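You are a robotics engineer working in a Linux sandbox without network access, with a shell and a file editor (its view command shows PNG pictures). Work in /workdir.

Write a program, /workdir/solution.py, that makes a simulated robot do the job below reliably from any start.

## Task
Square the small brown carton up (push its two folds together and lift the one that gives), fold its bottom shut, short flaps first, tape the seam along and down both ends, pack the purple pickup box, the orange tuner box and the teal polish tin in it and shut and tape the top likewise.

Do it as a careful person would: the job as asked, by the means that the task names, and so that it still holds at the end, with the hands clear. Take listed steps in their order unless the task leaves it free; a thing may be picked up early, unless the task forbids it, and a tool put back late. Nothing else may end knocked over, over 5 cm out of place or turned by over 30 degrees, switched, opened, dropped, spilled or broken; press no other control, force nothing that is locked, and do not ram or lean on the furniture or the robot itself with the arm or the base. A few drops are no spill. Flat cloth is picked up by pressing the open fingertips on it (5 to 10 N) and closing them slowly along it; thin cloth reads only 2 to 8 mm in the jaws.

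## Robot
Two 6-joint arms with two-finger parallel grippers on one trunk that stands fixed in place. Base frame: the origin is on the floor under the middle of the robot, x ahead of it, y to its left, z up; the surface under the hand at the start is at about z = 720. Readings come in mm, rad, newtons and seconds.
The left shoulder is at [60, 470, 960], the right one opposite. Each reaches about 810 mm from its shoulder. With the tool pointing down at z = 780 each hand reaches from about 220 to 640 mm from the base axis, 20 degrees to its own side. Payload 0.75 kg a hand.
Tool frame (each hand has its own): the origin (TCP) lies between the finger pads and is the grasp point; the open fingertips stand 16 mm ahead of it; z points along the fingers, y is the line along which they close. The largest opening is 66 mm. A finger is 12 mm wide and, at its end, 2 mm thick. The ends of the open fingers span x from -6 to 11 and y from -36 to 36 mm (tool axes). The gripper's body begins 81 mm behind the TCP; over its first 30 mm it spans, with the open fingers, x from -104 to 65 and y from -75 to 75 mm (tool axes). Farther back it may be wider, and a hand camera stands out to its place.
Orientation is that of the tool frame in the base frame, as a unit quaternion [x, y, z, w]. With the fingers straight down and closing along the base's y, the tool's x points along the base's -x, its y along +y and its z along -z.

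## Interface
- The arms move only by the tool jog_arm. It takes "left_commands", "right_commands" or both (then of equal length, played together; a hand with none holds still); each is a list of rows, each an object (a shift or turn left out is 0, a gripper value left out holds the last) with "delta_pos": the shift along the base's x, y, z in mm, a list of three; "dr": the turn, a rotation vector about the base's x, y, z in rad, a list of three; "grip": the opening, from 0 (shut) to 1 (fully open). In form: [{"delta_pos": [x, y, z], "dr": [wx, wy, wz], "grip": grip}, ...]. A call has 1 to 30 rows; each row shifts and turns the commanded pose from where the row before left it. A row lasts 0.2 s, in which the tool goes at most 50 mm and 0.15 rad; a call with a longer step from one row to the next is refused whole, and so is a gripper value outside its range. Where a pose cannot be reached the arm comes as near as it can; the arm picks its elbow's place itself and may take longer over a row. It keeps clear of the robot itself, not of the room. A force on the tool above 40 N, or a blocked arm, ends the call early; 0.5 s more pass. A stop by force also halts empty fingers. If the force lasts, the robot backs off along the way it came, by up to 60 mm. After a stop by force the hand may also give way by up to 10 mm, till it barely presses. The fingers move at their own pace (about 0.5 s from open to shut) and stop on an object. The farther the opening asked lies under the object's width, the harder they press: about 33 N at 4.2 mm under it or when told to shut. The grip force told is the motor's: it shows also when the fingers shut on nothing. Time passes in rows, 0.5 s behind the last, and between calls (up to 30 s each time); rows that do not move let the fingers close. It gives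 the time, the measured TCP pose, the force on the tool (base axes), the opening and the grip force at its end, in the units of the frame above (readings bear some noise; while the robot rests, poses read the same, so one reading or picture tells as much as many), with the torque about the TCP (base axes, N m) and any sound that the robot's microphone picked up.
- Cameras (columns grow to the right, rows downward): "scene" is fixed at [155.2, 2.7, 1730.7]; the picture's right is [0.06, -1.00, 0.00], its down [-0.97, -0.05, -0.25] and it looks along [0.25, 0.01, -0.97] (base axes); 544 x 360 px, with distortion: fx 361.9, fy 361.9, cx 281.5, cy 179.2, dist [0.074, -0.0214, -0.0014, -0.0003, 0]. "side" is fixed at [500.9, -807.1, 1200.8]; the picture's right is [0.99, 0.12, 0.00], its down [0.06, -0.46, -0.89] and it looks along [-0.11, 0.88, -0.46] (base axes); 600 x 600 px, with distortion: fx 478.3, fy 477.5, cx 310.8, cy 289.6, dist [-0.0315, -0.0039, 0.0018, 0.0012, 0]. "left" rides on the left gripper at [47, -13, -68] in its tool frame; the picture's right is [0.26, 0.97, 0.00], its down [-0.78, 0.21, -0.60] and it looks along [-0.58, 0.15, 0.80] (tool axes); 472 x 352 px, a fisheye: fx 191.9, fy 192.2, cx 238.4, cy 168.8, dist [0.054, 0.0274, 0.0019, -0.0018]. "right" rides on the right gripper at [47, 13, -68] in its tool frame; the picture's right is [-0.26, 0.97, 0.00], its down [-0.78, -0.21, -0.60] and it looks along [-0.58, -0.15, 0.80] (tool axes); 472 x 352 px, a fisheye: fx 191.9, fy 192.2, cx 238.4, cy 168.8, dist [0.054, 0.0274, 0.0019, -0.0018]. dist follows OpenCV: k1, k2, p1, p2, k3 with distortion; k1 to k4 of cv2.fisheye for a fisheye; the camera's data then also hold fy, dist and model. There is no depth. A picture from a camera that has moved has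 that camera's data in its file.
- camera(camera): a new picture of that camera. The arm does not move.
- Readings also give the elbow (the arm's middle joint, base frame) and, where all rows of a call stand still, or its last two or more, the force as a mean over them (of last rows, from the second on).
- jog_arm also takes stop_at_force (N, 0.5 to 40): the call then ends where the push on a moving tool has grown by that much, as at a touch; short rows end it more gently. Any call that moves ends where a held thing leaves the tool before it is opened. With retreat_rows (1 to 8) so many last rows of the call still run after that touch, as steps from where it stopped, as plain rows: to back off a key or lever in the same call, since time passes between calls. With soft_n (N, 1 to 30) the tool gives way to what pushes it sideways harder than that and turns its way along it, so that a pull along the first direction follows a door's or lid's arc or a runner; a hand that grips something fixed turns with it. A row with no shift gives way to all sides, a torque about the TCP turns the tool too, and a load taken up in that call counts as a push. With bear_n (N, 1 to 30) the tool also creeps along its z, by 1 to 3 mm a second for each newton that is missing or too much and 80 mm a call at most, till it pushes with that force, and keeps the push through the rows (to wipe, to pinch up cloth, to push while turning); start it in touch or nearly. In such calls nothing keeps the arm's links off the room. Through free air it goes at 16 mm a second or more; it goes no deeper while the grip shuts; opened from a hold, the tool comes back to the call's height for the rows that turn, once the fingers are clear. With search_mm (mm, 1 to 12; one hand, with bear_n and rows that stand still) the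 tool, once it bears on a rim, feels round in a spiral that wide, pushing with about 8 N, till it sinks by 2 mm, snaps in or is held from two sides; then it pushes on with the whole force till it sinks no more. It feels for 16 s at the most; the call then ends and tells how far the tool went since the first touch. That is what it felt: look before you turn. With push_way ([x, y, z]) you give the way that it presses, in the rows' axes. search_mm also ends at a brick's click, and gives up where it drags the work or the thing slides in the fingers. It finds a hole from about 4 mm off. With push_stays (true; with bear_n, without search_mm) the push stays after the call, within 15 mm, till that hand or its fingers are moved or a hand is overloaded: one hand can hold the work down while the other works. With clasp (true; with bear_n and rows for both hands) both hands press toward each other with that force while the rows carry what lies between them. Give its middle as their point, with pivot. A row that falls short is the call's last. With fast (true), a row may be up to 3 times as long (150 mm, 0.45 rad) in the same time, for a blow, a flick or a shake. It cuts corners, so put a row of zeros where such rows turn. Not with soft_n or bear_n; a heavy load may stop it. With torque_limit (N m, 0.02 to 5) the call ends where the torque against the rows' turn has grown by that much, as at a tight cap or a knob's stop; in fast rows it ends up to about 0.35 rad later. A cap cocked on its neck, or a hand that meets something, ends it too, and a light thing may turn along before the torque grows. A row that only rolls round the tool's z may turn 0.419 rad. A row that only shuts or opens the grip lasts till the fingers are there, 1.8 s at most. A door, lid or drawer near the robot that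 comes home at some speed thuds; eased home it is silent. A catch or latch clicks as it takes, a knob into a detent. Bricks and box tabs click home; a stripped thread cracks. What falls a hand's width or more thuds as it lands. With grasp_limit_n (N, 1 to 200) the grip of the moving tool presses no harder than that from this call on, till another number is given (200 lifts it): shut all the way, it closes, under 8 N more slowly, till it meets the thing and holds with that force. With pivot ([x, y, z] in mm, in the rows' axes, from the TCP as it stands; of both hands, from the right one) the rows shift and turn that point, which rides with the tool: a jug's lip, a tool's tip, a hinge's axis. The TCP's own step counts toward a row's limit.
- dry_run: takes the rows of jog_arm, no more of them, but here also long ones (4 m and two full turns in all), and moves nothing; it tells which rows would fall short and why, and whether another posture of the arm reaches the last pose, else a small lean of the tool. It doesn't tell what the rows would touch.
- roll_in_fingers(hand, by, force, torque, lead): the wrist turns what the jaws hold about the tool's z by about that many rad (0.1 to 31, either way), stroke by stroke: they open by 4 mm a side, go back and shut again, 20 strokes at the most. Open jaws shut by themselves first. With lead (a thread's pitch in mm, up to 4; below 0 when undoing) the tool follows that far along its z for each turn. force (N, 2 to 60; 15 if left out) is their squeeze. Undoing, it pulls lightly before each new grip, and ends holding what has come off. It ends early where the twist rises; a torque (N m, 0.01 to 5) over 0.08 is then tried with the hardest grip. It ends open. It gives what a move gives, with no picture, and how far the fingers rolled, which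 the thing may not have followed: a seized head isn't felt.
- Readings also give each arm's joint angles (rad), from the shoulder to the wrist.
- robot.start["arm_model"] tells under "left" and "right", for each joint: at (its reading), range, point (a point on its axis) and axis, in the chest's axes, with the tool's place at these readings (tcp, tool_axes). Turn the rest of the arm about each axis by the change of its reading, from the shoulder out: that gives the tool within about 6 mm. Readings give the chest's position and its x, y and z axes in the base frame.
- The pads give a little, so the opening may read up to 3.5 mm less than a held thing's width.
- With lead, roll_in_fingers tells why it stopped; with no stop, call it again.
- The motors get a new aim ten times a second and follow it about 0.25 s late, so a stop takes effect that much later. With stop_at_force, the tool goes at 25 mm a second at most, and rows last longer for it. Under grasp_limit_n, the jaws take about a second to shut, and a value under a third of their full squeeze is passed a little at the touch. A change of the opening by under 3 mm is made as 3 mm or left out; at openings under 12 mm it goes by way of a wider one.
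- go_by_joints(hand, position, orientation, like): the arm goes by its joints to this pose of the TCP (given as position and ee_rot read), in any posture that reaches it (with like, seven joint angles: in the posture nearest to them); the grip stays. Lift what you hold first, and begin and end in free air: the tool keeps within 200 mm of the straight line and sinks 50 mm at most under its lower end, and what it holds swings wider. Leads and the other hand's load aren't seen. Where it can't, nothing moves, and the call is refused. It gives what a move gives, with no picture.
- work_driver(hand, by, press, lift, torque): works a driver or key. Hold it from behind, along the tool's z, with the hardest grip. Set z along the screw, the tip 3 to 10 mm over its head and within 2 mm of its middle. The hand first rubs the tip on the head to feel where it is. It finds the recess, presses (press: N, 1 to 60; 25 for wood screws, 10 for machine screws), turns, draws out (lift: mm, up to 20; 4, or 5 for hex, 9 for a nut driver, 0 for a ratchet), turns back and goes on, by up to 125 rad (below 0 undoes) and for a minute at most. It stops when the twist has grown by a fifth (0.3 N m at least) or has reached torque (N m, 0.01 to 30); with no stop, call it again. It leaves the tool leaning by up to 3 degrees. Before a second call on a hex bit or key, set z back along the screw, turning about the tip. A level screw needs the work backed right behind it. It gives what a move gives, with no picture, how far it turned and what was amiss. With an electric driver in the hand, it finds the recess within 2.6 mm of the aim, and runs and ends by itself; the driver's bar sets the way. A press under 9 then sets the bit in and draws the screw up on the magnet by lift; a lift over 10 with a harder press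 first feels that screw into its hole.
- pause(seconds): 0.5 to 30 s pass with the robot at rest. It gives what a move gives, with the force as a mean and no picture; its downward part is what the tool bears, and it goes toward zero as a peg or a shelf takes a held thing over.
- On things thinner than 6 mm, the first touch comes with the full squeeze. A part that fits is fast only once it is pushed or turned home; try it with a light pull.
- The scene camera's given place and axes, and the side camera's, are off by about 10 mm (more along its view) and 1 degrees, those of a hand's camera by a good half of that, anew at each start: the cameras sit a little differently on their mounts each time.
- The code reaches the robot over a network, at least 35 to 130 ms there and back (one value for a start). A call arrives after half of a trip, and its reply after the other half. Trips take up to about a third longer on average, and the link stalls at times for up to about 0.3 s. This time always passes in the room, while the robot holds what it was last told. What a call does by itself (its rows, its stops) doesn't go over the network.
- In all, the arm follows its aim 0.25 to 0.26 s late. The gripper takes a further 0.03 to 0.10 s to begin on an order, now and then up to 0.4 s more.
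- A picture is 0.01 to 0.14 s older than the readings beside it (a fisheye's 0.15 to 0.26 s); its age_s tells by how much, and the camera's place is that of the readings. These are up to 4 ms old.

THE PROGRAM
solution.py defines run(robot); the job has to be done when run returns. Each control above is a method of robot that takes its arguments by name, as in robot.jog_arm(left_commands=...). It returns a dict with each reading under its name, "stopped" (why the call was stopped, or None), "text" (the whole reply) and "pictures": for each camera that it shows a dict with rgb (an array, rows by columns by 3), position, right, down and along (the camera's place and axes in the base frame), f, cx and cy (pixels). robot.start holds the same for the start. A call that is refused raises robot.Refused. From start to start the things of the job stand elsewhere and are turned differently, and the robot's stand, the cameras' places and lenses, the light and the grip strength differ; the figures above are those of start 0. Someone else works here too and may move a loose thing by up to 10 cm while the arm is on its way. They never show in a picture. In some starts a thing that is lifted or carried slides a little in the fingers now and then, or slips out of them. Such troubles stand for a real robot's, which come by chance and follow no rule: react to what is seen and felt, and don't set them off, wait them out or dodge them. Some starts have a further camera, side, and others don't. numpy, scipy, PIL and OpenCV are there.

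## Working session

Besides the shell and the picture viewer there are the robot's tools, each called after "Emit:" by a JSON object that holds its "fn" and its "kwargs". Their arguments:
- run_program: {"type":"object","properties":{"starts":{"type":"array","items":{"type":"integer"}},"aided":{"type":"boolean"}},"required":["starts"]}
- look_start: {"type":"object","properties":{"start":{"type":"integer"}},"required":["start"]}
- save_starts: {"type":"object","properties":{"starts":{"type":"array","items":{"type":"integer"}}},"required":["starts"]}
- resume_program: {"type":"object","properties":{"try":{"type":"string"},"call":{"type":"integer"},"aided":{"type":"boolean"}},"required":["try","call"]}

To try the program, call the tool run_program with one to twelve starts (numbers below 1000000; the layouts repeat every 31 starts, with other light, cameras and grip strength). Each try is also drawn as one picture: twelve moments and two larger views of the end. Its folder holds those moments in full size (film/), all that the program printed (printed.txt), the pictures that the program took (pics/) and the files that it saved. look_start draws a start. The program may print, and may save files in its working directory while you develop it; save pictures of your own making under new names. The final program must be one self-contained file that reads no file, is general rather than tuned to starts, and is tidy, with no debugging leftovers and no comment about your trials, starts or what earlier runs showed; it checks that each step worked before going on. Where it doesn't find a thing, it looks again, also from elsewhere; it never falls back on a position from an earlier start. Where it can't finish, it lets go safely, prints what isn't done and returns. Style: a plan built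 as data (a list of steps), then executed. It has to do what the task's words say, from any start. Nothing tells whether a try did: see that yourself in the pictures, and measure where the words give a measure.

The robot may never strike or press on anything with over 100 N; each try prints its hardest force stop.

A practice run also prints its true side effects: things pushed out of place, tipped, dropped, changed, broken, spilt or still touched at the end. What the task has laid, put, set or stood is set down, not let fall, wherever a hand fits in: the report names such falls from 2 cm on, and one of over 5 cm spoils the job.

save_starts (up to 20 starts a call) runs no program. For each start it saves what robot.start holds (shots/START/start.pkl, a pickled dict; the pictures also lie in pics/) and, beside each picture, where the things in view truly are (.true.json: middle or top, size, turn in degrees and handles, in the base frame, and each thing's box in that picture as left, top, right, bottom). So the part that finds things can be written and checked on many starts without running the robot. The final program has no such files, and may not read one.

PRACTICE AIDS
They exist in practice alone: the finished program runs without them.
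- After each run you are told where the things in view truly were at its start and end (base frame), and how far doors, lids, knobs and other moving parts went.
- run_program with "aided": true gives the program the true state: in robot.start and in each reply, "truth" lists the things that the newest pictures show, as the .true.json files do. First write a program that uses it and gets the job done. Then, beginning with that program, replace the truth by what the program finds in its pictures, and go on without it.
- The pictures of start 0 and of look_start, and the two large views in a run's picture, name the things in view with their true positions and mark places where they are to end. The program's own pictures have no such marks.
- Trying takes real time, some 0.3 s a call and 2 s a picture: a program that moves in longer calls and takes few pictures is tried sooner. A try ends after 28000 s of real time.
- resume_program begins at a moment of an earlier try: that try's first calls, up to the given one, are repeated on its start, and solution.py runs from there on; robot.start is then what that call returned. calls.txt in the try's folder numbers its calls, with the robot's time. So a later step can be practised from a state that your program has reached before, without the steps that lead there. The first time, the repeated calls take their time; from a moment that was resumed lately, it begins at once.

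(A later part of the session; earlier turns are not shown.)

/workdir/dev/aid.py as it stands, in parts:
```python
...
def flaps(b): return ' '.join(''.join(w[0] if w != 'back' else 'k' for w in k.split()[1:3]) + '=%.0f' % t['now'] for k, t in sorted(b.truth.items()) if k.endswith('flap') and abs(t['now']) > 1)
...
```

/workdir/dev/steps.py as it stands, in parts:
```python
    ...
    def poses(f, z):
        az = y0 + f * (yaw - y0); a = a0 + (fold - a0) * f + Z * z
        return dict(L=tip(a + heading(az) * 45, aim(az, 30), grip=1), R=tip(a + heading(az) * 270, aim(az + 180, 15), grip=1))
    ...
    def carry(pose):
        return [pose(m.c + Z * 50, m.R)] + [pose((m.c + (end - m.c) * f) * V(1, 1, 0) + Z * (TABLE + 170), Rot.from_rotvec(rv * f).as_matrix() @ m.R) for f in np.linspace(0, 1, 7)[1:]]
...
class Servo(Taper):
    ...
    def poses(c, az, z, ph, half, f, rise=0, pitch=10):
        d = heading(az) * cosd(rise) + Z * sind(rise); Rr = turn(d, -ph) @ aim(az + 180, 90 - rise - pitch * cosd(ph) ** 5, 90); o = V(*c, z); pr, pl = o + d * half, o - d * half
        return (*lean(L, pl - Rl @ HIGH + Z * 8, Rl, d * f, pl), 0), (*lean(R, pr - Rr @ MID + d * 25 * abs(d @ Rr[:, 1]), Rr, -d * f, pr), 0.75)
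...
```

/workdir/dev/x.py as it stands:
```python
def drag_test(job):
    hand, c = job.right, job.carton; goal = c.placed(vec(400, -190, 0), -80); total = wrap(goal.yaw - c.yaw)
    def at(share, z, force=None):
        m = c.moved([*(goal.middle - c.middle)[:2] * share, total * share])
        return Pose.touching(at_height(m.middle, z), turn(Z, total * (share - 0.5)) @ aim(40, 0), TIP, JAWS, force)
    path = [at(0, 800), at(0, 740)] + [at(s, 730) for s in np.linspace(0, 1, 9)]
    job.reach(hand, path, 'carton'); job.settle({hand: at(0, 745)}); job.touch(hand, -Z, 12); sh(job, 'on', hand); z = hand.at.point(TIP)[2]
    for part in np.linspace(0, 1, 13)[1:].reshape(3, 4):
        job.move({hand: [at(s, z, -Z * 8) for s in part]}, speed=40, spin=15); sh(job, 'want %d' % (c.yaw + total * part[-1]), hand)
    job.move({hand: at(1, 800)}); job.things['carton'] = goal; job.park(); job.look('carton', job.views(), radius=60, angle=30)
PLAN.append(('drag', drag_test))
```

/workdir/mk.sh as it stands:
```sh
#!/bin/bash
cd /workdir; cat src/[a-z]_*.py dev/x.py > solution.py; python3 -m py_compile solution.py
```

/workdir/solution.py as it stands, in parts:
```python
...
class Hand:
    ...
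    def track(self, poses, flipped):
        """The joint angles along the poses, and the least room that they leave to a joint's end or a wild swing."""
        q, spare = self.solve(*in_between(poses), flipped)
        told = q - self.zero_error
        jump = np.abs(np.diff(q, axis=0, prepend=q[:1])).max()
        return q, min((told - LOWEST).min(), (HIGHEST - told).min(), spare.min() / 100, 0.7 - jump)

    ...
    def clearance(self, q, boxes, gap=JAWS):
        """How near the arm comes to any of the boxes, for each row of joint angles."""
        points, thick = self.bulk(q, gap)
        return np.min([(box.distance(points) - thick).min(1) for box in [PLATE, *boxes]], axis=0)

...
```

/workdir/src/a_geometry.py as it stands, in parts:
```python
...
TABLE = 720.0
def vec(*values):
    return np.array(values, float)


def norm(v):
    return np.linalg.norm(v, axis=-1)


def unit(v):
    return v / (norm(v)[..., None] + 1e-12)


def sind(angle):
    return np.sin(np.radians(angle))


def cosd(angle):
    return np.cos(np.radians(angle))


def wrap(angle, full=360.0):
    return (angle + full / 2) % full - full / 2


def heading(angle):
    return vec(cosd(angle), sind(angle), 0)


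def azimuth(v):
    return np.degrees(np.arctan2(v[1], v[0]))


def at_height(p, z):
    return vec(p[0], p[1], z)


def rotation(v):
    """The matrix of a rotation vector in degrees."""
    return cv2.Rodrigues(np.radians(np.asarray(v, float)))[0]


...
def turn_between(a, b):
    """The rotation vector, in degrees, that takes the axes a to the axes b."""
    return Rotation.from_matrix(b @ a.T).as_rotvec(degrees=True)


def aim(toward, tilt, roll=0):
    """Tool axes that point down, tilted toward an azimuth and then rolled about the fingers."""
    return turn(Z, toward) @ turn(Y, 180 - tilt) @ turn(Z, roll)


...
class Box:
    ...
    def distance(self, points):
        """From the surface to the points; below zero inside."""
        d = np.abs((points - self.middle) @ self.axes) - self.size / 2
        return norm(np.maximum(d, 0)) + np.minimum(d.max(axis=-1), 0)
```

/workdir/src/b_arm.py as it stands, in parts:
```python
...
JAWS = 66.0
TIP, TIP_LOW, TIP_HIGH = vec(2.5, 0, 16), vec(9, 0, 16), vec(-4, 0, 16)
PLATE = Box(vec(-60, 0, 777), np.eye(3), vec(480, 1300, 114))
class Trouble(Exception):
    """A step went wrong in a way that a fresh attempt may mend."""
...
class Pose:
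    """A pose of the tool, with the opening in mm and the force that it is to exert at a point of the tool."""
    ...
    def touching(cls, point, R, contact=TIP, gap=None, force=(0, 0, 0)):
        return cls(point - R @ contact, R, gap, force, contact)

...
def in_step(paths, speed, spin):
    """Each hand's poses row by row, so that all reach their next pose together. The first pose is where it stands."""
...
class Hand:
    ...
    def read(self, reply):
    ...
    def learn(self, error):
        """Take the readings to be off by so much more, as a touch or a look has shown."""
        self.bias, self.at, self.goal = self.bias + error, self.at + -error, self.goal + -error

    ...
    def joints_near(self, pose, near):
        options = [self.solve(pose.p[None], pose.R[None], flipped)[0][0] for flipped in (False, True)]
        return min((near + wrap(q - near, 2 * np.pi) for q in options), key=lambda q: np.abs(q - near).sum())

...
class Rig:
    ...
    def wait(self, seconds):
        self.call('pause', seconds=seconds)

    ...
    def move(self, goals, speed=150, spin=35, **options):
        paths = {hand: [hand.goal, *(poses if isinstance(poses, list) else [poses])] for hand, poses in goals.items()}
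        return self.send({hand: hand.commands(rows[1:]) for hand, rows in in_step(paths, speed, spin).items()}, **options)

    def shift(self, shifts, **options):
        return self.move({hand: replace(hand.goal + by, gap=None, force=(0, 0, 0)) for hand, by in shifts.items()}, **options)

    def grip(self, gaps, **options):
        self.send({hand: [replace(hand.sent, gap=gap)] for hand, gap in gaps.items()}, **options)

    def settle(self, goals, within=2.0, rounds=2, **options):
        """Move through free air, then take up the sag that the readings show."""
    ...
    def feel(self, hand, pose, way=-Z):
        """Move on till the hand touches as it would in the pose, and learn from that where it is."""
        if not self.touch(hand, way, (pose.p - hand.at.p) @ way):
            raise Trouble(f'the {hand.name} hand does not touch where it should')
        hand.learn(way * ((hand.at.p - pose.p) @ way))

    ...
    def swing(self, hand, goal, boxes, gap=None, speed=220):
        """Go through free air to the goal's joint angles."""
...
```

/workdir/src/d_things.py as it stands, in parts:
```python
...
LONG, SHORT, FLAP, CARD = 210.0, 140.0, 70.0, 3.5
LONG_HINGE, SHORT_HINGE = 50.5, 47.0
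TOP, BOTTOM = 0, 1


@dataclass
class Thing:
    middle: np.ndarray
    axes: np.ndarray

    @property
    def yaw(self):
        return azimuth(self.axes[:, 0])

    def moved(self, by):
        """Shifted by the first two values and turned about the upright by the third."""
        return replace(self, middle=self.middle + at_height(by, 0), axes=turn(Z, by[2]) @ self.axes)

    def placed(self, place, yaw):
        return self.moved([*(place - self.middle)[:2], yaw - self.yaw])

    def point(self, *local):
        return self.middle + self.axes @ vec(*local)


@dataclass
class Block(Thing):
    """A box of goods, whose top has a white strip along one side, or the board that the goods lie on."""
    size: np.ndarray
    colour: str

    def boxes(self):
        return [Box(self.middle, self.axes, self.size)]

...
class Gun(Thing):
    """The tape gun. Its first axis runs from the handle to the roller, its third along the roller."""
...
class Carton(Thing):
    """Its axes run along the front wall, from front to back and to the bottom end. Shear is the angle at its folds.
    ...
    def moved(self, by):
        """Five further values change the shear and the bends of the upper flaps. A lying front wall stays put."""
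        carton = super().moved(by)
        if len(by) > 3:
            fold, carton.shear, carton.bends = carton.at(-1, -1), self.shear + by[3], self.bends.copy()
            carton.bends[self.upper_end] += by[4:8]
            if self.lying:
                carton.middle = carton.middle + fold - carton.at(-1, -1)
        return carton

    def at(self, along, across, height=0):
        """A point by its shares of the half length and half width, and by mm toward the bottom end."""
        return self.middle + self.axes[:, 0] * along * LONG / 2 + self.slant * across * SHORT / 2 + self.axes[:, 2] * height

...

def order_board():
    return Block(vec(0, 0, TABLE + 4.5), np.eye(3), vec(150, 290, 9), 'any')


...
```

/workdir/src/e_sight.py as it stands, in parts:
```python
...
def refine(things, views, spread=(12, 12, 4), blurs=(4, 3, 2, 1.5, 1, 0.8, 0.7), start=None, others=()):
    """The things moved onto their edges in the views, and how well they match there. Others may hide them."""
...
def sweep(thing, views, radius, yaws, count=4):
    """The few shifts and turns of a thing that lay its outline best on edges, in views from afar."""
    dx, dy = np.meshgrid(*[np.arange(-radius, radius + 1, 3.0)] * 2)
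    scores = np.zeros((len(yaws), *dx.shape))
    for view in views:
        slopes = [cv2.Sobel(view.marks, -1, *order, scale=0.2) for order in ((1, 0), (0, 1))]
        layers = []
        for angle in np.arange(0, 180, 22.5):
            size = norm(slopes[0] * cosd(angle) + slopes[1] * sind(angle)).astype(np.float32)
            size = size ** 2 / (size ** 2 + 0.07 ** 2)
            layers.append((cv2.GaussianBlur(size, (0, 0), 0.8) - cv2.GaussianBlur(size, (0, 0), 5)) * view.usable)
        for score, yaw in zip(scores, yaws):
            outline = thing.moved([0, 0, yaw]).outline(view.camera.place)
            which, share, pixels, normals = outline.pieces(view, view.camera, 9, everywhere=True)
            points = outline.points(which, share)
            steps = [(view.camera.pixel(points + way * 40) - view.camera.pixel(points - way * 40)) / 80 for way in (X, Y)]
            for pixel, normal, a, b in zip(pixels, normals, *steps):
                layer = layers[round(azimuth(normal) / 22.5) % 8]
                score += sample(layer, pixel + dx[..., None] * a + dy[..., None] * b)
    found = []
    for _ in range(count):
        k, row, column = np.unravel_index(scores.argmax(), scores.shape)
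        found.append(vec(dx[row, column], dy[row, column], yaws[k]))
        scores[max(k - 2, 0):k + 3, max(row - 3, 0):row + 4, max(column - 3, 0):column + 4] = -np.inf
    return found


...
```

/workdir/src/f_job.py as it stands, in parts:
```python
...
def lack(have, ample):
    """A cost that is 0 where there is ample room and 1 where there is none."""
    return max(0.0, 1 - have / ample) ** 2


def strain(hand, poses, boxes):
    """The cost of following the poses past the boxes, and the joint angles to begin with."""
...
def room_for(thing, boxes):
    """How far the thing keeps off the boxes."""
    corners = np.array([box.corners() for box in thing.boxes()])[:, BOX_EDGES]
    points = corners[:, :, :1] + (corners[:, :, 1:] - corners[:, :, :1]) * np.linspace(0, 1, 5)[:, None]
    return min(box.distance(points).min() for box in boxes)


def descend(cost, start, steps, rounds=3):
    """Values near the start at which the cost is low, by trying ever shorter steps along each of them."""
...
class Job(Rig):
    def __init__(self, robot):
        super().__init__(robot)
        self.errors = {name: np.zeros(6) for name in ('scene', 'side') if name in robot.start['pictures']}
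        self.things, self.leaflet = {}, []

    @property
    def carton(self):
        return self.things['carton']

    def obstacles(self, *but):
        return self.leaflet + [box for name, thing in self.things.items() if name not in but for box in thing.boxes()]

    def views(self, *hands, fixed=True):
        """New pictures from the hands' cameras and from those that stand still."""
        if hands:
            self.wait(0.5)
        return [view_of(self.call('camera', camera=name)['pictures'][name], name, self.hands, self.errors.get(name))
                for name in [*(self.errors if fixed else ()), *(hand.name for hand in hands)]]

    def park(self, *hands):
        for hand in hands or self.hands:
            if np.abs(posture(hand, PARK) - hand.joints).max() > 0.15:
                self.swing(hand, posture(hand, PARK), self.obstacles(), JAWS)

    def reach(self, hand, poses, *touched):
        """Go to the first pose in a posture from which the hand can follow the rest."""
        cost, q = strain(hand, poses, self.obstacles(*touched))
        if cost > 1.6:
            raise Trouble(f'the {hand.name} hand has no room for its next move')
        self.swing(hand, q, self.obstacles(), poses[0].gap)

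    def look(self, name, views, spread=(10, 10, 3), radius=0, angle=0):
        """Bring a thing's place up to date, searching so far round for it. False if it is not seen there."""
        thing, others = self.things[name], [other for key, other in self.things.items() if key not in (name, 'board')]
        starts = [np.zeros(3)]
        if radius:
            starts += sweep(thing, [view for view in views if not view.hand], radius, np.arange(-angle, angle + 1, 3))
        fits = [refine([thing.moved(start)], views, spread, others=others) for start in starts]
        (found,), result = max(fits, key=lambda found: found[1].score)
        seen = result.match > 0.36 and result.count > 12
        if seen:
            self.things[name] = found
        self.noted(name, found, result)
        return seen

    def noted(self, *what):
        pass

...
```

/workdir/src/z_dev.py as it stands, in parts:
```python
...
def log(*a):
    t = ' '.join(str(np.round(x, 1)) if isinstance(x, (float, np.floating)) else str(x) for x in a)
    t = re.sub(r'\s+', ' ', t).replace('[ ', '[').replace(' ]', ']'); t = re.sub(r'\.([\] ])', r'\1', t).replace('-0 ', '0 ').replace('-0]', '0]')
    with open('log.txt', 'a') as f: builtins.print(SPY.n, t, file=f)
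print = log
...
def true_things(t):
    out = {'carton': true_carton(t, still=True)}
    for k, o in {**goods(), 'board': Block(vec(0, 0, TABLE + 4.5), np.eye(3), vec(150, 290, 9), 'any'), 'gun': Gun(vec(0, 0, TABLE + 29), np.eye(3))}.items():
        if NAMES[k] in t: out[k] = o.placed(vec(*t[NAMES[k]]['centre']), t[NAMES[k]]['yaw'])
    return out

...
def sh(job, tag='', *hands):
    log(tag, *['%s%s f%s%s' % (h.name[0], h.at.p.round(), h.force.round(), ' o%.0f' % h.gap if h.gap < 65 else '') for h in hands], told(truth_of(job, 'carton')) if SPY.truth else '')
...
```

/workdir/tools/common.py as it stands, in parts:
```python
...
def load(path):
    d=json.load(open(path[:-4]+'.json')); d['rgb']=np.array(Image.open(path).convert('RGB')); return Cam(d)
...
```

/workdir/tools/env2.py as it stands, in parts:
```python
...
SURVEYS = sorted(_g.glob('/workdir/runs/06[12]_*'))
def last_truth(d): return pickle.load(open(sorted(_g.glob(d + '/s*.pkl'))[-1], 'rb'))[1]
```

```bash
cd /workdir; python3 - <<'E'
s=open('src/e_sight.py').read()
s=s.replace('''    """The few shifts and turns of a thing that lay its outline best on edges, in views from afar."""''','''    """The few places near a thing's own that lay its outline best on edges in views from afar, with their scores."""''')
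s=s.replace('''        found.append(vec(dx[row, column], dy[row, column], yaws[k]))''','''        found.append((scores[k, row, column], thing.moved([dx[row, column], dy[row, column], yaws[k]])))''')
open('src/e_sight.py','w').write(s)

s=open('src/d_things.py').read()
s=s.replace('''TOP, BOTTOM = 0, 1
''','''TOP, BOTTOM = 0, 1
FRONT, RIGHT, BACK, LEFT = range(4)
''')
s=s.replace('''class Thing:
    middle: np.ndarray
    axes: np.ndarray
''','''class Thing:
    middle: np.ndarray
    axes: np.ndarray
    spread = (10, 10, 3)
''')
s=s.replace('''    def point(self, *local):
        return self.middle + self.axes @ vec(*local)
''','''    def point(self, *local):
        return self.middle + self.axes @ vec(*local)

    def holding(self, grip, moved):
        """The hand's pose that brings the thing, held at the grip, to where the moved one is."""
        turned = moved.axes @ self.axes.T
        return Pose(moved.middle + turned @ (grip.p - self.middle), turned @ grip.R)
''')
s=s.replace('''    def moved(self, by):
        """Five further''','''    @property
    def flat(self):
        return self.shear < 10

    @property
    def spread(self):
        return Thing.spread + (() if self.flat else (6,) if self.lying else (5, 8, 8, 8, 8))

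    def moved(self, by):
        """Five further''')
s=s.replace('''            carton.bends[self.upper_end] += by[4:8]
''','''            carton.bends[self.upper_end, :len(by) - 4] += by[4:]
''')
s=s.replace('''    def boxes(self):
        return [Box(f.mean(0)''','''    def hinge(self, wall, end=None):
        """The middle of a flap's hinge, at the upper end unless another is named, and the way out through its wall."""
        faces = self.faces()
        a, b, _, c = faces[wall]
        return faces[4 + 4 * (self.upper_end if end is None else end) + wall, :2].mean(0), unit(np.cross(b - a, c - a))

    def sheared(self, shear):
        return self.moved([0, 0, 0, shear - self.shear])

    def bent(self, *bends):
        return self.moved([0, 0, 0, 0, *(bends - self.bends[self.upper_end])])

    def boxes(self):
        return [Box(f.mean(0)''')
s=s.replace('''def order_board():''','''def standing_carton(x, y, yaw, upper_end):
    up = 1 if upper_end == BOTTOM else -1
    bends = np.zeros((2, 4)) if upper_end == BOTTOM else np.array([[0.0] * 4, [90.0] * 4])
    return Carton(vec(x, y, TABLE + LONG_HINGE + (FLAP if upper_end == BOTTOM else CARD / 2)),
                  np.column_stack([heading(yaw), heading(yaw + 90) * up, Z * up]), 90.0, bends)


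def order_board():''')
open('src/d_things.py','w').write(s)

s=open('src/f_job.py').read()
a=s.index('    def look(self'); b=s.index('    def noted(')
s=s[:a]+'''    def look(self, name, views, guesses=(), radius=0, angle=0):
        """Bring a thing's place up to date, searching so far round the guesses. False if it is not seen there."""
        guesses = list(guesses or [self.things[name]])
        others = [other for key, other in self.things.items() if key not in (name, 'board')]
        if radius:
            afar, yaws = [view for view in views if not view.hand], np.arange(-angle, angle + 1, 3)
            peaks = sorted((peak for guess in guesses for peak in sweep(guess, afar, radius, yaws)), key=lambda peak: -peak[0])
            guesses = guesses[:1] + [guess for _, guess in peaks[:5]]
        (found,), result = max((refine([guess], views, guess.spread, others=others) for guess in guesses),
                               key=lambda found: found[1].score)
        seen = result.match > 0.4 and result.count > 12
        if seen:
            self.things[name] = found
        self.noted(name, found, result)
        return seen

    def see(self, name, *guesses):
        """Find a thing again, with the hands out of the way."""
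        self.park()
        views = self.views()
        if not any(self.look(name, views, guesses, radius, angle) for radius, angle in ((39, 15), (126, 36))):
            raise Trouble(f'the {name} is not where or as it should be')
        return self.things[name]

    def check(self, name, *hands):
        """A last look at a thing from the hands that are about to touch it."""
        before = self.things[name]
        if not self.look(name, self.views(*hands)) or norm(self.things[name].middle - before.middle) > 20:
            raise Trouble(f'the {name} has moved')
        return self.things[name]

'''+s[b:]
s=s.replace('''    def reach(self, hand, poses, *touched):
        """Go to the first pose in a posture from which the hand can follow the rest."""
        cost, q = strain(hand, poses, self.obstacles(*touched))
        if cost > 1.6:
            raise Trouble(f'the {hand.name} hand has no room for its next move')
        self.swing(hand, q, self.obstacles(), poses[0].gap)
''','''    def reach(self, hand, poses, *touched):
        """Go to the first pose in a posture from which the hand can follow the rest."""
        cost, q = strain(hand, poses, self.obstacles(*touched))
        if cost > 2.5:
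            raise Trouble(f'the {hand.name} hand has no room for its next move')
        self.swing(hand, q, self.obstacles(), poses[0].gap)

    def effort(self, paths, *touched):
        boxes = self.obstacles(*touched)
        return sum(strain(hand, poses, boxes)[0] for hand, poses in paths.items())

    def both(self, pairs):
        """Paths for the two hands from pairs of poses."""
        return {hand: list(poses) for hand, poses in zip(self.hands, zip(*pairs))}
''')
open('src/f_job.py','w').write(s)
E
cat > src/g_square.py <<'E'


# ---------------------------------------------------------------------------------------------------------------------
# Squaring the carton up and standing it on end
# ---------------------------------------------------------------------------------------------------------------------
WORK = (385, -120, -55)
PUSH = 19
OPENING = [(8, PUSH), (14, PUSH), (20, 15), (30, 10), (38, 7), *((angle, 5) for angle in range(45, 121, 5)), (125, 6), (131, 7)]


def squeezing(fold, way, angle, widest, push):
    """Both hands at the folds of the lying carton, which stands open by the angle and has been open by the widest."""
    share, rise = np.interp(widest, (40, 100), (0, 1)), 0.75 * max(0, angle - 90)
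    hinge = at_height(fold, TABLE) + way * (LONG + 45 * share)
    near = hinge - LONG * (way * cosd(rise) - Z * sind(rise))
    far = hinge + Z * 2 + SHORT * (way * cosd(angle - rise) + Z * sind(angle - rise))
    force = unit(far - near) * push
    backstop = aim(azimuth(way), np.interp(widest, (40, 75, 125), (23, 40, 44)))
    lifter = aim(azimuth(-way), np.interp(angle, (45, 90, 125), (24, 52, 62)))
    return (Pose.touching(near - way * 12 + Z * min(4, 20 * share), backstop, TIP_LOW, 40,
                          force * 0.8 - Z * 6 * (widest <= 40 and push > 0)),
            Pose.touching(far, lifter, TIP_HIGH, 40, -force))


def opening_paths(job, carton):
    way = carton.axes[:, 0]
    fold = carton.at(-1, -1) - way * 9
    first = squeezing(fold, way, carton.shear, carton.shear, 0)
    stages = [squeezing(fold, way, angle, angle, push) for angle, push in ((2, PUSH), (40, 7), (75, 5), (100, 5), (131, 7))]
    return job.both([(first[0] + Z * 60, first[1] + (way * 18 + Z * 60)), *stages, squeezing(fold, way, 60, 131, 0)])


def raising(carton, dip):
    """The right hand's way to a pinch on the lying carton's short bottom flap, and on with it till it stands."""
    out, goal = carton.axes[:, 2], standing_carton(*WORK, BOTTOM)
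    x, z = out * sind(dip) - carton.slant * cosd(dip), -out * cosd(dip) - carton.slant * sind(dip)
    pinch = Pose(carton.hinge(RIGHT, BOTTOM)[0] + out * (FLAP - 25) - carton.slant * 7, np.column_stack([x, np.cross(z, x), z]), 40)
    whole = turn_between(carton.axes, goal.axes)
    stages = [replace(carton, middle=carton.middle + Z * 50)] + [
        replace(carton, middle=at_height(carton.middle + (goal.middle - carton.middle) * share, TABLE + 170),
                axes=rotation(whole * share) @ carton.axes) for share in np.linspace(0, 1, 5)[1:]]
    return [pinch + (Z * 70 - z * 60), pinch + -z * 60, pinch] + [carton.holding(pinch, stage) for stage in [*stages, goal]]


def opening_effort(job, carton):
    tube = carton.moved([*carton.axes[:2, 0] * 36, 0]).sheared(82)
    return (job.effort(opening_paths(job, carton), 'carton') + job.effort({job.right: raising(tube, 45)}, 'carton') / 2
            + lack(room_for(carton, job.obstacles('carton')), 25) + lack(room_for(tube, [PLATE, *job.obstacles('carton')]), 25))


def dragging(job, carton, goal, hands):
    """Poses that press on the flat carton and slide it to the goal. One hand can shift it, two can turn it too."""
    whole, paths = wrap(goal.yaw - carton.yaw) * (len(hands) - 1), {hand: [] for hand in hands}
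    for share, hand in product(np.linspace(0, 1, 5), hands):
        spoke = 115 + whole * (share - 0.5) + 180 * (hand is job.right)
        point = carton.middle + (goal.middle - carton.middle) * share + heading(spoke) * 102 * (len(hands) - 1)
        R = aim(spoke + 180, 11) if len(hands) > 1 else aim(30, 0)
        paths[hand].append(Pose.touching(at_height(point, TABLE + 9), R, TIP_LOW, JAWS, -Z * 8))
    return {hand: [replace(path[0] + Z * 50, force=(0, 0, 0)), *path] for hand, path in paths.items()}


def drag(job, goal):
    paths = dragging(job, job.carton, goal, job.hands)
    if job.effort(paths, 'carton') > 1:
        goal = job.carton.placed(goal.middle, job.carton.yaw)
        paths = dragging(job, job.carton, goal, [job.right])
    for hand, path in paths.items():
        job.reach(hand, path, 'carton')
    job.check('carton')
    job.settle({hand: path[0] + -Z * 36 for hand, path in paths.items()})
    for hand, path in paths.items():
        job.feel(hand, path[1])
    job.move({hand: path[1:] for hand, path in paths.items()}, speed=45, spin=14)
    sh(job, 'slid to %s %d' % (goal.middle.round(), goal.yaw), *paths)
    job.shift({hand: Z * 50 for hand in paths})
    job.things['carton'] = goal
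    job.see('carton')


def lay_out(job):
    """Slide the flat carton to where both hands have room to square it up."""
    def placed(values):
        return job.carton.placed(vec(*values[:2], 0), values[2])

    def turning_room(place):
        return -min(box.distance(vec(*place, TABLE + 5)) for box in job.obstacles('carton')) + 0.3 * norm(place - (370, -190))

    least, best = descend(lambda values: opening_effort(job, placed(values)), (415, -205, -80), (24, 24, 8))
    log('  best', best, round(least, 2), 'now', round(opening_effort(job, job.carton), 2))
    for _ in range(10):
        carton, needed = job.carton, wrap(best[2] - job.carton.yaw)
        if not carton.flat or opening_effort(job, carton) < least + 0.12 or norm(carton.middle[:2] - best[:2]) + 3 * abs(needed) < 12:
            return
        hub = descend(turning_room, (370, -190), (20, 20))[1]
        if abs(needed) <= 48:
            drag(job, placed(best))
        else:
            drag(job, placed([*hub, carton.yaw + np.clip(needed, -44, 44) * (norm(carton.middle[:2] - hub) < 25)]))
    raise Trouble('the flat carton does not slide as it should')


def square_up(job):
    """Push the two folds together, lift the right one and bend the walls so far over that they stay open."""
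    left, right = job.hands
    if job.carton.shear > 62:
        return
    lay_out(job)
    for hand, path in opening_paths(job, job.carton).items():
        job.reach(hand, path, 'carton')
    carton = job.check('carton', left, right)
    way, start = carton.axes[:, 0], 2 if carton.flat else carton.shear
    fold = carton.at(-1, -1) - way * 9
    backstop, lifter = squeezing(fold, way, start, min(start, 40), 0)
    job.settle({left: backstop + Z * 11, right: lifter + (way * 18 + Z * 9)})
    sh(job, 'over', left, right)
    job.feel(left, backstop)
    if carton.flat:
        job.feel(right, lifter + (way * 18 - Z * 1.6))
        job.move({right: lifter + way * 18}, speed=15)
        sh(job, 'down %s %s' % (left.bias, right.bias), left, right)
        for push in (5, 11, PUSH, PUSH):
            job.move(job.both([squeezing(fold, way, 2, 2, push)]), speed=20)
            off = right.at.p - right.goal.p
            sh(job, 'ramp %s' % off, left, right)
            right.learn(way * (off @ way))
            right.sag = right.sag - Z * np.clip(off[2] / 2, -2, 2)
    for part in (OPENING[:2], OPENING[2:5], OPENING[5:14], OPENING[14:]):
        job.move(job.both([squeezing(fold, way, angle, angle, push) for angle, push in [(start, 0)] * (not carton.flat) + part if angle >= start]), speed=40)
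        sh(job, 'th%d %s %s' % (part[-1][0], (left.at.p - left.goal.p).round(), (right.at.p - right.goal.p).round()), left, right)
    job.wait(9)
    job.move(job.both([squeezing(fold, way, angle, 131, max(0, angle - 70) / 18) for angle in range(125, 59, -5)]), speed=50)
    job.shift({left: Z * 6 - way * 10, right: way * 50})
    job.shift({left: Z * 150 - way * 30, right: Z * 60})
    job.things['carton'] = tube = carton.moved([*way[:2] * 36, 0]).sheared(80)
    if job.see('carton', tube, tube.sheared(55), tube.sheared(30), tube.sheared(2)).shear <= 62:
        raise Trouble('the carton has not opened')


def stand_up(job):
    """Pinch a bottom flap and stand the carton on its top flaps."""
    hand = job.right
    dip = min((35, 45, 55), key=lambda dip: job.effort({hand: raising(job.carton, dip)}, 'carton') + abs(dip - 45) / 200)
    job.reach(hand, raising(job.carton, dip), 'carton')
    _, before, pinch, *carry, end = raising(job.check('carton', hand), dip)
    job.settle({hand: [before, pinch]}, speed=70)
    job.grip({hand: 0})
    sh(job, 'pinched dip %d' % dip, hand)
    if not 0.3 < hand.gap < 8:
        raise Trouble('the flap is not between the fingers')
    job.move({hand: carry[0]}, speed=70)
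    job.settle({hand: [*carry[1:], end + Z * 12]}, speed=110, spin=28)
    sh(job, 'low', hand)
    job.move({hand: end}, speed=20)
    job.grip({hand: 36})
    sh(job, 'down', hand)
    job.shift({hand: -end.R[:, 2] * 80}, speed=80)
    job.things['carton'] = stood = standing_carton(*WORK, BOTTOM)
    job.see('carton', *(stood.sheared(shear) for shear in (76, 64, 88)))
E
cat > src/y_plan.py <<'E'


# ---------------------------------------------------------------------------------------------------------------------
# The plan
# ---------------------------------------------------------------------------------------------------------------------
PLAN = [
    ('look round and calibrate', survey),
    ('square the carton up', square_up),
    ('stand it on end', stand_up),
]
E
echo "" > dev/x.py; ./mk.sh
cat > tools/t_open.py <<'E'
exec(open('/workdir/tools/t_lay.py').read().split("if __name__")[0])
L = pickle.load(open('/workdir/view/layouts.pkl', 'rb')); S = pickle.load(open('/workdir/view/surveys.pkl', 'rb'))
def job_for(s):
    class Rb: pass
    r = Rb(); r.start = start(s); job = Job(r); job.things, job.leaflet = dict(L[s][0]), L[s][1]
    for d in SURVEYS:
        if d.endswith('start%d' % s): job.things = true_things(last_truth(d))
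    if 'gun' not in job.things: job.things['gun'] = Gun(vec(0, 0, TABLE + 29), np.eye(3)).placed(vec(420, -490, 0), 0)
    return job
if __name__ == '__main__':
  ims = []
  for s in range(31):
    job = job_for(s); t0 = time.time(); c = job.carton
    least, best = descend(lambda v: opening_effort(job, c.placed(vec(*v[:2], 0), v[2])), (415, -205, -80), (24, 24, 8))
    g = c.placed(vec(*best[:2], 0), best[2]); tube = g.moved([*g.axes[:2, 0] * 36, 0]).sheared(82)
    print(s, best, 'least %.2f now %.2f' % (least, opening_effort(job, c)), ['%.2f' % strain(h, p, job.obstacles('carton'))[0] for h, p in opening_paths(job, g).items()], ['%.2f' % job.effort({job.right: raising(tube, d)}, 'carton') for d in (35, 45, 55)], 'room %d %d' % (room_for(g, job.obstacles('carton')), room_for(tube, [PLATE, *job.obstacles('carton')])), 'drag %.2f' % job.effort(dragging(job, c, g, job.hands), 'carton'), '%.1fs' % (time.time() - t0))
E
python3 tools/t_open.py
```

```text
0 [ 439. -181.  -86.] least 4.81 now 6.53 ['0.00', '0.00'] ['5.15', '9.62', '13.80'] room 72 95 drag 4.10 1.1s
1 [ 403. -217.  -88.] least 6.56 now 5.84 ['0.01', '1.43'] ['11.10', '10.25', '13.90'] room 26 97 drag 7.23 0.9s
2 [ 445. -157.  -88.] least 4.81 now 89.42 ['0.00', '0.00'] ['5.05', '9.62', '13.80'] room 48 75 drag 19.82 1.2s
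3 [ 463. -223.  -86.] least 5.67 now 10.56 ['0.74', '0.12'] ['6.78', '9.62', '25.90'] room 35 61 drag 19.32 1.6s
4 [ 445. -133.  -90.] least 4.81 now 8.25 ['0.00', '0.00'] ['5.10', '9.62', '13.80'] room 84 95 drag 0.84 1.7s
5 [ 445. -193.  -86.] least 8.70 now 30.99 ['0.82', '3.07'] ['5.24', '9.62', '13.80'] room 23 62 drag 8.37 1.1s
6 [ 433. -121.  -86.] least 4.82 now 94.86 ['0.00', '0.00'] ['5.40', '9.64', '13.80'] room 87 92 drag 0.62 1.4s
7 [427. -55. -84.] least 4.96 now 23.34 ['0.00', '0.11'] ['5.60', '9.68', '13.80'] room 25 50 drag 0.07 1.4s
8 [ 427. -157.  -82.] least 5.73 now 7.90 ['0.53', '0.30'] ['5.44', '9.65', '13.80'] room 18 46 drag 1.29 1.1s
9 [ 427. -163.  -80.] least 5.79 now 8.82 ['0.54', '0.27'] ['5.46', '9.62', '15.89'] room 14 43 drag 1.86 1.0s
10 [ 403. -151.  -88.] least 5.60 now 18.60 ['0.35', '0.11'] ['8.06', '10.26', '13.91'] room 22 49 drag 1.31 1.0s
11 [ 451. -121.  -80.] least 5.65 now 6.79 ['0.00', '0.84'] ['4.98', '9.62', '13.80'] room 59 81 drag 0.34 1.2s
12 [ 481. -181.  -84.] least 5.69 now 170.97 ['0.20', '0.68'] ['5.55', '9.62', '13.80'] room 23 28 drag 12.17 1.4s
13 [ 415. -157.  -80.] least 5.75 now 14.61 ['0.57', '0.29'] ['6.36', '9.78', '13.80'] room 25 52 drag 15.08 0.6s
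14 [ 391. -169.  -82.] least 6.87 now 8.06 ['0.67', '0.64'] ['9.52', '10.56', '13.96'] room 11 44 drag 9.65 0.8s
15 [ 427. -157.  -80.] least 5.70 now 8.83 ['0.54', '0.34'] ['5.26', '9.62', '14.00'] room 23 56 drag 1.52 0.7s
16 [ 421. -127.  -80.] least 8.02 now 9.26 ['0.07', '3.11'] ['5.60', '9.68', '13.80'] room 25 98 drag 0.13 1.0s
17 [ 439. -181.  -88.] least 4.97 now 442.81 ['0.08', '0.06'] ['5.24', '9.63', '13.80'] room 21 27 drag 43.92 0.7s
18 [ 427. -157.  -84.] least 4.87 now 9.00 ['0.00', '0.02'] ['5.62', '9.69', '13.80'] room 73 102 drag 3.71 0.9s
19 [ 421. -127.  -80.] least 8.00 now 8.49 ['0.05', '3.11'] ['5.60', '9.68', '13.80'] room 26 71 drag 0.11 1.1s
20 [ 439. -115.  -86.] least 4.83 now 8.25 ['0.00', '0.02'] ['5.16', '9.62', '13.80'] room 71 100 drag 0.89 1.6s
21 [ 409. -211.  -82.] least 6.16 now 10.82 ['0.83', '0.31'] ['9.86', '10.03', '29.09'] room 41 70 drag 30.25 0.9s
22 [ 433. -121.  -86.] least 4.83 now 20.23 ['0.00', '0.00'] ['5.41', '9.65', '13.80'] room 29 48 drag 5.69 1.5s
23 [ 403. -211.  -82.] least 7.65 now 19.03 ['0.43', '0.31'] ['10.59', '10.06', '27.46'] room -3 6 drag 28.64 0.8s
24 [ 427. -205.  -82.] least 7.97 now 9.90 ['0.06', '3.09'] ['7.36', '9.64', '30.46'] room 25 72 drag 7.57 0.9s
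25 [ 421. -139.  -80.] least 4.99 now 50.95 ['0.09', '0.07'] ['5.58', '9.67', '13.80'] room 53 86 drag 8.21 1.1s
26 [ 403. -193.  -80.] least 7.21 now 107.62 ['0.84', '1.23'] ['9.73', '10.05', '26.60'] room 16 45 drag 7.07 0.8s
27 [ 427. -157.  -82.] least 4.85 now 7.10 ['0.01', '0.01'] ['5.43', '9.64', '13.80'] room 33 58 drag 3.71 0.9s
28 [ 391. -205.  -88.] least 6.99 now 7.93 ['0.20', '1.16'] ['10.86', '11.26', '14.34'] room 25 53 drag 3.71 0.7s
29 [ 427. -157.  -80.] least 5.69 now 8.07 ['0.54', '0.34'] ['5.29', '9.62', '14.53'] room 42 71 drag 6.65 0.8s
30 [ 463. -127.  -90.] least 4.94 now 24.92 ['0.04', '0.07'] ['4.98', '9.62', '13.80'] room 21 43 drag 0.91 1.3s
```

```bash
cd /workdir; grep -h "stand_up(" runs/02[1-7]*/solution.py | grep -v "^def" | sort | uniq -c; cat > /tmp/a.py <<'E'
exec(open('/workdir/tools/t_open.py').read().split("if __name__")[0])
job = job_for(0); g = job.carton.placed(vec(420,-190,0), -80); tube = g.moved([*g.axes[:2, 0] * 36, 0]).sheared(82)
h=job.right
for W in [(385,-120,-55),(385,-120,-80),(385,-150,-100),(350,-180,-120)]:
  WORK=W
  for dip in (25,35,45):
    P=raising(tube,dip); st=in_step({h:P},200,50)[h]
    for fl in (0,1):
        q,room=h.track(st,fl)
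        if room>-0.5: print(W,dip,fl,'room %.2f'%room,'clear %d'%h.clearance(q,job.obstacles('carton'),40).min(), np.degrees(q.min(0)).round(),np.degrees(q.max(0)).round())
E
python3 /tmp/a.py
```

```text
      2     stand_up(b, true_carton(b), (380,-170), -90)
      1     stand_up(b, true_carton(b), (400,-140), -95)
      1     stand_up(b, true_carton(b), (400,-140), 150)Traceback (most recent call last):
  File "/tmp/a.py", line 1, in <module>
    exec(open('/workdir/tools/t_open.py').read().split("if __name__")[0])
    ~~~~^^^^^^^^^^^^^^^^^^^^^^^^^^^^^^^^^^^^^^^^^^^^^^^^^^^^^^^^^^^^^^^^^
  File "<string>", line 1
    exec(open('/workdir/tools/t_lay.py').read().split("
                                                      ^
SyntaxError: unterminated string literal (detected at line 1)
```

```bash
cd /workdir; python3 - <<'E'
s=open('tools/t_open.py').read()
head,main=s.split("if __name__ == '__main__':\n")
open('tools/env3.py','w').write(head)
open('tools/t_open.py','w').write("exec(open('/workdir/tools/env3.py').read())\nif 1:\n"+main)
E
sed -i "1s/.*/exec(open('\/workdir\/tools\/env3.py').read())/" /tmp/a.py; python3 /tmp/a.py
```

```text
(385, -120, -55) 25 0 room -0.48 clear -6 [  33.  -12.   45. -143.   21.    7.] [ 67.  42. 165.   3. 118. 199.]
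(385, -120, -55) 25 1 room -0.29 clear -6 [  33.  -12.   45.   37. -118. -173.] [ 67.  42. 165. 183. -21.  19.]
(385, -120, -55) 35 0 room -0.32 clear 4 [  33.  -11.   23. -148.   17.    7.] [ 58.  55. 163.   5. 137. 190.]
(385, -120, -55) 45 0 room -0.42 clear 18 [  32.  -17.   17. -150.   13.    9.] [ 50.  65. 159.   7. 147. 185.]
(385, -120, -80) 25 0 room -0.48 clear -6 [  30.  -12.   70. -143.   23.   28.] [ 67.  37. 165.  12. 105. 199.]
(385, -120, -80) 25 1 room -0.35 clear -6 [  30.  -12.   70.   37. -105. -152.] [ 67.  37. 165. 192. -23.  19.]
(385, -120, -80) 35 0 room -0.32 clear 4 [  29.  -11.   62. -148.   18.   27.] [ 58.  36. 163.  17. 115. 190.]
(385, -120, -80) 35 1 room -0.43 clear 4 [  29.  -11.   62.   32. -115. -153.] [ 58.  36. 163. 197. -18.  10.]
(385, -120, -80) 45 0 room -0.38 clear 18 [  28.  -17.   55. -150.   14.   25.] [ 50.  42. 159.  22. 125. 185.]
(385, -150, -100) 25 0 room -0.48 clear -6 [  27.  -13.   89. -143.   25.   41.] [ 67.  37. 165.  17.  94. 199.]
(385, -150, -100) 25 1 room -0.44 clear -6 [  27.  -13.   89.   37.  -94. -139.] [ 67.  37. 165. 197. -25.  19.]
(385, -150, -100) 35 0 room -0.32 clear 4 [  24.  -12.   85. -148.   19.   38.] [ 58.  27. 163.  23. 102. 190.]
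(385, -150, -100) 45 0 room -0.39 clear 18 [  22.  -17.   82. -150.   14.   33.] [ 50.  28. 159.  29. 109. 185.]
(350, -180, -120) 25 0 room -0.48 clear -6 [  27.  -16.  111. -143.   29.   56.] [ 67.  37. 165.  23.  83. 199.]
(350, -180, -120) 35 0 room -0.32 clear 4 [  22.  -15.  110. -148.   21.   49.] [ 58.  27. 163.  30.  88. 190.]
(350, -180, -120) 45 0 room -0.36 clear 18 [  19.  -17.  110. -150.   15.   42.] [ 50.  20. 159.  36.  93. 185.]
```

```bash
cd /workdir; cat > /tmp/a.py <<'E'
exec(open('/workdir/tools/env3.py').read())
job = job_for(0)
def raising(carton, dip, flip, goal, way):
    out = carton.axes[:, 2]
    x, z = out * sind(dip) - carton.slant * cosd(dip), -out * cosd(dip) - carton.slant * sind(dip); x = x * flip
    pinch = Pose(carton.hinge(RIGHT, BOTTOM)[0] + out * (FLAP - 25) + carton.slant * 35 * (dip > 50), np.column_stack([x, np.cross(z, x), z]), 40)
    end = carton.holding(pinch, goal)
    mid = pinch + Z * 60
    e2 = end + Z * 50
    whole = turn_between(pinch.R, end.R)
    if way: whole = whole - unit(whole) * 360
    return [pinch + (Z * 70 - z * 60), pinch + -z * 60, pinch] + [Pose(mid.p + (e2.p - mid.p) * s, rotation(whole * s) @ pinch.R) for s in np.linspace(0, 1, 7)] + [end]
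h=job.right; res=[]
tubes=[job.carton.placed(vec(*p,0), y) for p,y in (((420,-190),-80),((400,-160),-90),((450,-200),-70))]; tubes=[g.moved([*g.axes[:2, 0] * 36, 0]).sheared(82) for g in tubes]
for yaw in (-55,-70,-85,-100,-120,125,140,110,160):
  for dip in (35,45,55,65,75,90):
    for flip in (1,-1):
      for way in (0,1):
        c=[strain(h,raising(t,dip,flip,standing_carton(385,-130,yaw,BOTTOM),way),job.obstacles('carton'))[0] for t in tubes]
        res.append((max(c),yaw,dip,flip,way,np.round(c,2)))
for r in sorted(res,key=lambda r:r[0])[:22]: print(r[1:])
E
python3 /tmp/a.py
```

```text
(-120, 65, 1, 0, array([0., 0., 0.]))
(125, 65, 1, 1, array([0., 0., 0.]))
(140, 65, 1, 1, array([0., 0., 0.]))
(110, 65, 1, 1, array([0., 0., 0.]))
(-120, 75, 1, 0, array([0., 0., 0.]))
(125, 75, 1, 1, array([0., 0., 0.]))
(140, 75, 1, 1, array([0., 0., 0.]))
(110, 75, 1, 1, array([0., 0., 0.]))
(110, 90, 1, 1, array([0.1, 0.1, 0.1]))
(-120, 90, 1, 0, array([0.6, 0.6, 0.6]))
(160, 65, 1, 0, array([0.7, 0.7, 0.7]))
(125, 45, 1, 0, array([0. , 1. , 0.3]))
(140, 45, 1, 0, array([0. , 1. , 0.3]))
(110, 45, 1, 0, array([0. , 1. , 0.3]))
(125, 90, 1, 1, array([1.1, 1.1, 1.1]))
(160, 75, 1, 0, array([1.1, 1.1, 1.1]))
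(125, 90, -1, 0, array([1. , 1.2, 1. ]))
(140, 90, -1, 0, array([1. , 1.2, 1. ]))
(110, 90, -1, 0, array([1. , 1.2, 1. ]))
(160, 90, -1, 0, array([1. , 1.2, 1. ]))
(160, 65, -1, 0, array([1.3, 1.3, 0.5]))
(140, 90, 1, 1, array([1.4, 1.4, 1.4]))
```

```bash
cd /workdir; cat > /tmp/a.py <<'E'
exec(open('/workdir/tools/env3.py').read())
job = job_for(0)
def raising(carton, wall, dip, flip, goal, way, low):
    out = carton.axes[:, 2]
    x, z = out * sind(dip) - carton.slant * cosd(dip), -out * cosd(dip) - carton.slant * sind(dip); x = x * flip
    pinch = Pose(carton.hinge(wall, BOTTOM)[0] + out * (FLAP - 25) - carton.slant * low, np.column_stack([x, np.cross(z, x), z]), 40)
    whole = turn_between(carton.axes, goal.axes)
    if way: whole = whole - unit(whole) * 360
    stages = [replace(carton, middle=carton.middle + Z * 60)] + [
        replace(carton, middle=at_height(carton.middle + (goal.middle - carton.middle) * share, TABLE + 185),
                axes=rotation(whole * share) @ carton.axes) for share in np.linspace(0, 1, 7)[1:]]
    return [pinch + (Z * 50 - z * 60), pinch + -z * 60, pinch] + [carton.holding(pinch, stage) for stage in [*stages, goal]]
res=[]
tubes=[job.carton.placed(vec(*p,0), y) for p,y in (((420,-190),-80),((400,-160),-90),((450,-200),-70),((390,-210),-82))]; tubes=[g.moved([*g.axes[:2, 0] * 36, 0]).sheared(82) for g in tubes]
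for h,wall in ((job.right,RIGHT),(job.left,LEFT),(job.right,LEFT)):
 for yaw in (-55,-75,-95,-120,125,145,105):
  for dip,low in ((30,0),(38,0),(46,10),(54,30)):
    for flip in (1,-1):
      for way in (0,1):
        P=[raising(t,wall,dip,flip,standing_carton(385,-130,yaw,BOTTOM),way,low) for t in tubes]
        S=[strain(h,P[0],job.obstacles('carton'))]
        if S[0][0]>1.5: continue
        S+=[strain(h,p,job.obstacles('carton')) for p in P[1:]]; c=[s[0] for s in S]
        own=h.clearance(h.joints_near(P[0][2],S[0][1])[None],[b for k,b in enumerate(tubes[0].boxes()) if k not in (wall,8+wall)],40)
        res.append((np.mean(c),h.name,wall,yaw,dip,flip,way,np.round(c,2),own))
for r in sorted(res,key=lambda r:r[0])[:22]: print(r[1:])
E
python3 /tmp/a.py
```

```text
('right', 1, 125, 46, 1, 0, array([0.1, 1. , 0. , 1. ]), array([2.6]))
('right', 1, 145, 46, 1, 0, array([0.1, 1. , 0.4, 1. ]), array([2.6]))
('right', 1, 125, 38, 1, 0, array([0.6, 1.3, 0. , 1.5]), array([11.6]))
('right', 1, 145, 38, 1, 0, array([0.6, 1.3, 0. , 1.5]), array([11.6]))
('right', 3, 145, 54, 1, 0, array([0.8, 0.5, 0.2, 2.7]), array([8.4]))
('right', 3, 105, 54, 1, 0, array([0.8, 0.5, 0.2, 2.7]), array([8.4]))
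('right', 3, 105, 54, 1, 1, array([0.8, 0.8, 0.2, 2.7]), array([8.4]))
('right', 3, 145, 46, 1, 0, array([1.3, 0.9, 0.4, 2.9]), array([2.6]))
('right', 3, 105, 46, 1, 1, array([1.3, 0.9, 0.4, 2.9]), array([2.6]))
('right', 3, 105, 46, 1, 0, array([1.3, 1. , 0.4, 2.9]), array([2.6]))
('right', 3, 125, 46, 1, 0, array([1.3, 1. , 0.5, 2.9]), array([2.6]))
('right', 1, 125, 54, 1, 0, array([0.1, 0.5, 4.7, 0.5]), array([1.8]))
('right', 1, 125, 30, 1, 0, array([0.8, 4.1, 0. , 4.3]), array([14.9]))
('right', 1, 145, 30, 1, 0, array([1.4, 4.6, 0.6, 4.6]), array([14.9]))
('right', 1, 105, 38, 1, 0, array([ 0.6,  1.3, 20. ,  1.5]), array([11.6]))
('right', 1, 105, 30, 1, 0, array([ 0.8,  4.1, 18.7,  4.3]), array([14.9]))
('right', 1, 105, 54, 1, 0, array([ 0.4,  0.5, 52.1,  0.5]), array([1.8]))
('right', 1, 105, 46, 1, 0, array([ 0.1,  1. , 62.2,  1. ]), array([2.6]))
('right', 1, 145, 54, 1, 0, array([  0.1,   0.5, 135.7,   0.5]), array([1.8]))
```

```bash
cd /workdir; sed -i '/^for h,wall/,$d' /tmp/a.py; cat >> /tmp/a.py <<'E'
for h,wall,yaw,dip,low,way in ((job.right,RIGHT,125,46,10,0),(job.right,RIGHT,125,52,25,0),(job.right,LEFT,125,50,20,0),(job.right,LEFT,-110,50,20,0),(job.left,LEFT,-80,46,10,0),(job.left,LEFT,-120,46,10,0),(job.left,LEFT,170,46,10,0)):
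  for t in tubes[:4:3]:
    P=raising(t,wall,dip,1,standing_carton(385,-130,yaw,BOTTOM),way,low); st=in_step({h:P},200,50)[h]
    for fl in (0,1):
        q,room=h.track(st,fl); cl=h.clearance(q,job.obstacles('carton'),40)
        if room>-0.6: print(h.name,wall,yaw,dip,fl,'room %.2f'%room,'clear %d@%d'%(cl.min(),cl.argmin()), np.degrees(q[0]).round(),np.degrees(q.min(0)).round(),np.degrees(q.max(0)).round(), 'jump %.2f'%np.abs(np.diff(q,axis=0)).max())
E
python3 /tmp/a.py
```

```text
right 1 125 46 1 room 0.28 clear 18@2 [ 49. -11. 157.  75. -22. -39.] [ 43. -11. 100.  30. -41. -39.] [ 75.  20. 159. 134. -22.  84.] jump 0.34
right 1 125 46 1 room 0.17 clear 0@3 [ 57. -18. 163.  86. -27. -43.] [ 48. -18. 100.  34. -42. -43.] [ 77.  19. 165. 134. -27.  84.] jump 0.37
right 1 125 52 1 room 0.22 clear 24@2 [ 45.  -9. 154.  87. -15. -54.] [ 41.  -9. 102.  27. -38. -54.] [ 74.  21. 156. 122. -15.  97.] jump 0.48
right 1 125 52 1 room 0.22 clear 5@3 [ 51. -15. 160.  94. -20. -55.] [ 45. -15. 102.  30. -38. -55.] [ 75.  20. 162. 122. -19.  97.] jump 0.46
right 3 125 50 1 room 0.03 clear 0@3 [ 76.  16. 119. 117. -38. -62.] [ 36.   0.  90.  97. -40. -64.] [ 76.  33. 122. 159.  -7.  85.] jump 0.67
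right 3 125 50 1 room 0.03 clear -17@2 [ 80.  13. 123. 118. -41. -57.] [ 36.   0.  93.  97. -41. -59.] [ 80.  31. 124. 159.  -7.  85.] jump 0.67
right 3 -110 50 0 room -0.32 clear 0@3 [ 76.  16. 119. -63.  38. 118.] [ 38.  16.  17. -83.  31.  62.] [ 76.  67. 121.  51. 116. 138.] jump 0.32
right 3 -110 50 0 room -0.32 clear -17@2 [ 80.  13. 123. -62.  41. 123.] [ 38.  13.  17. -83.  33.  63.] [ 80.  67. 124.  51. 116. 144.] jump 0.28
```

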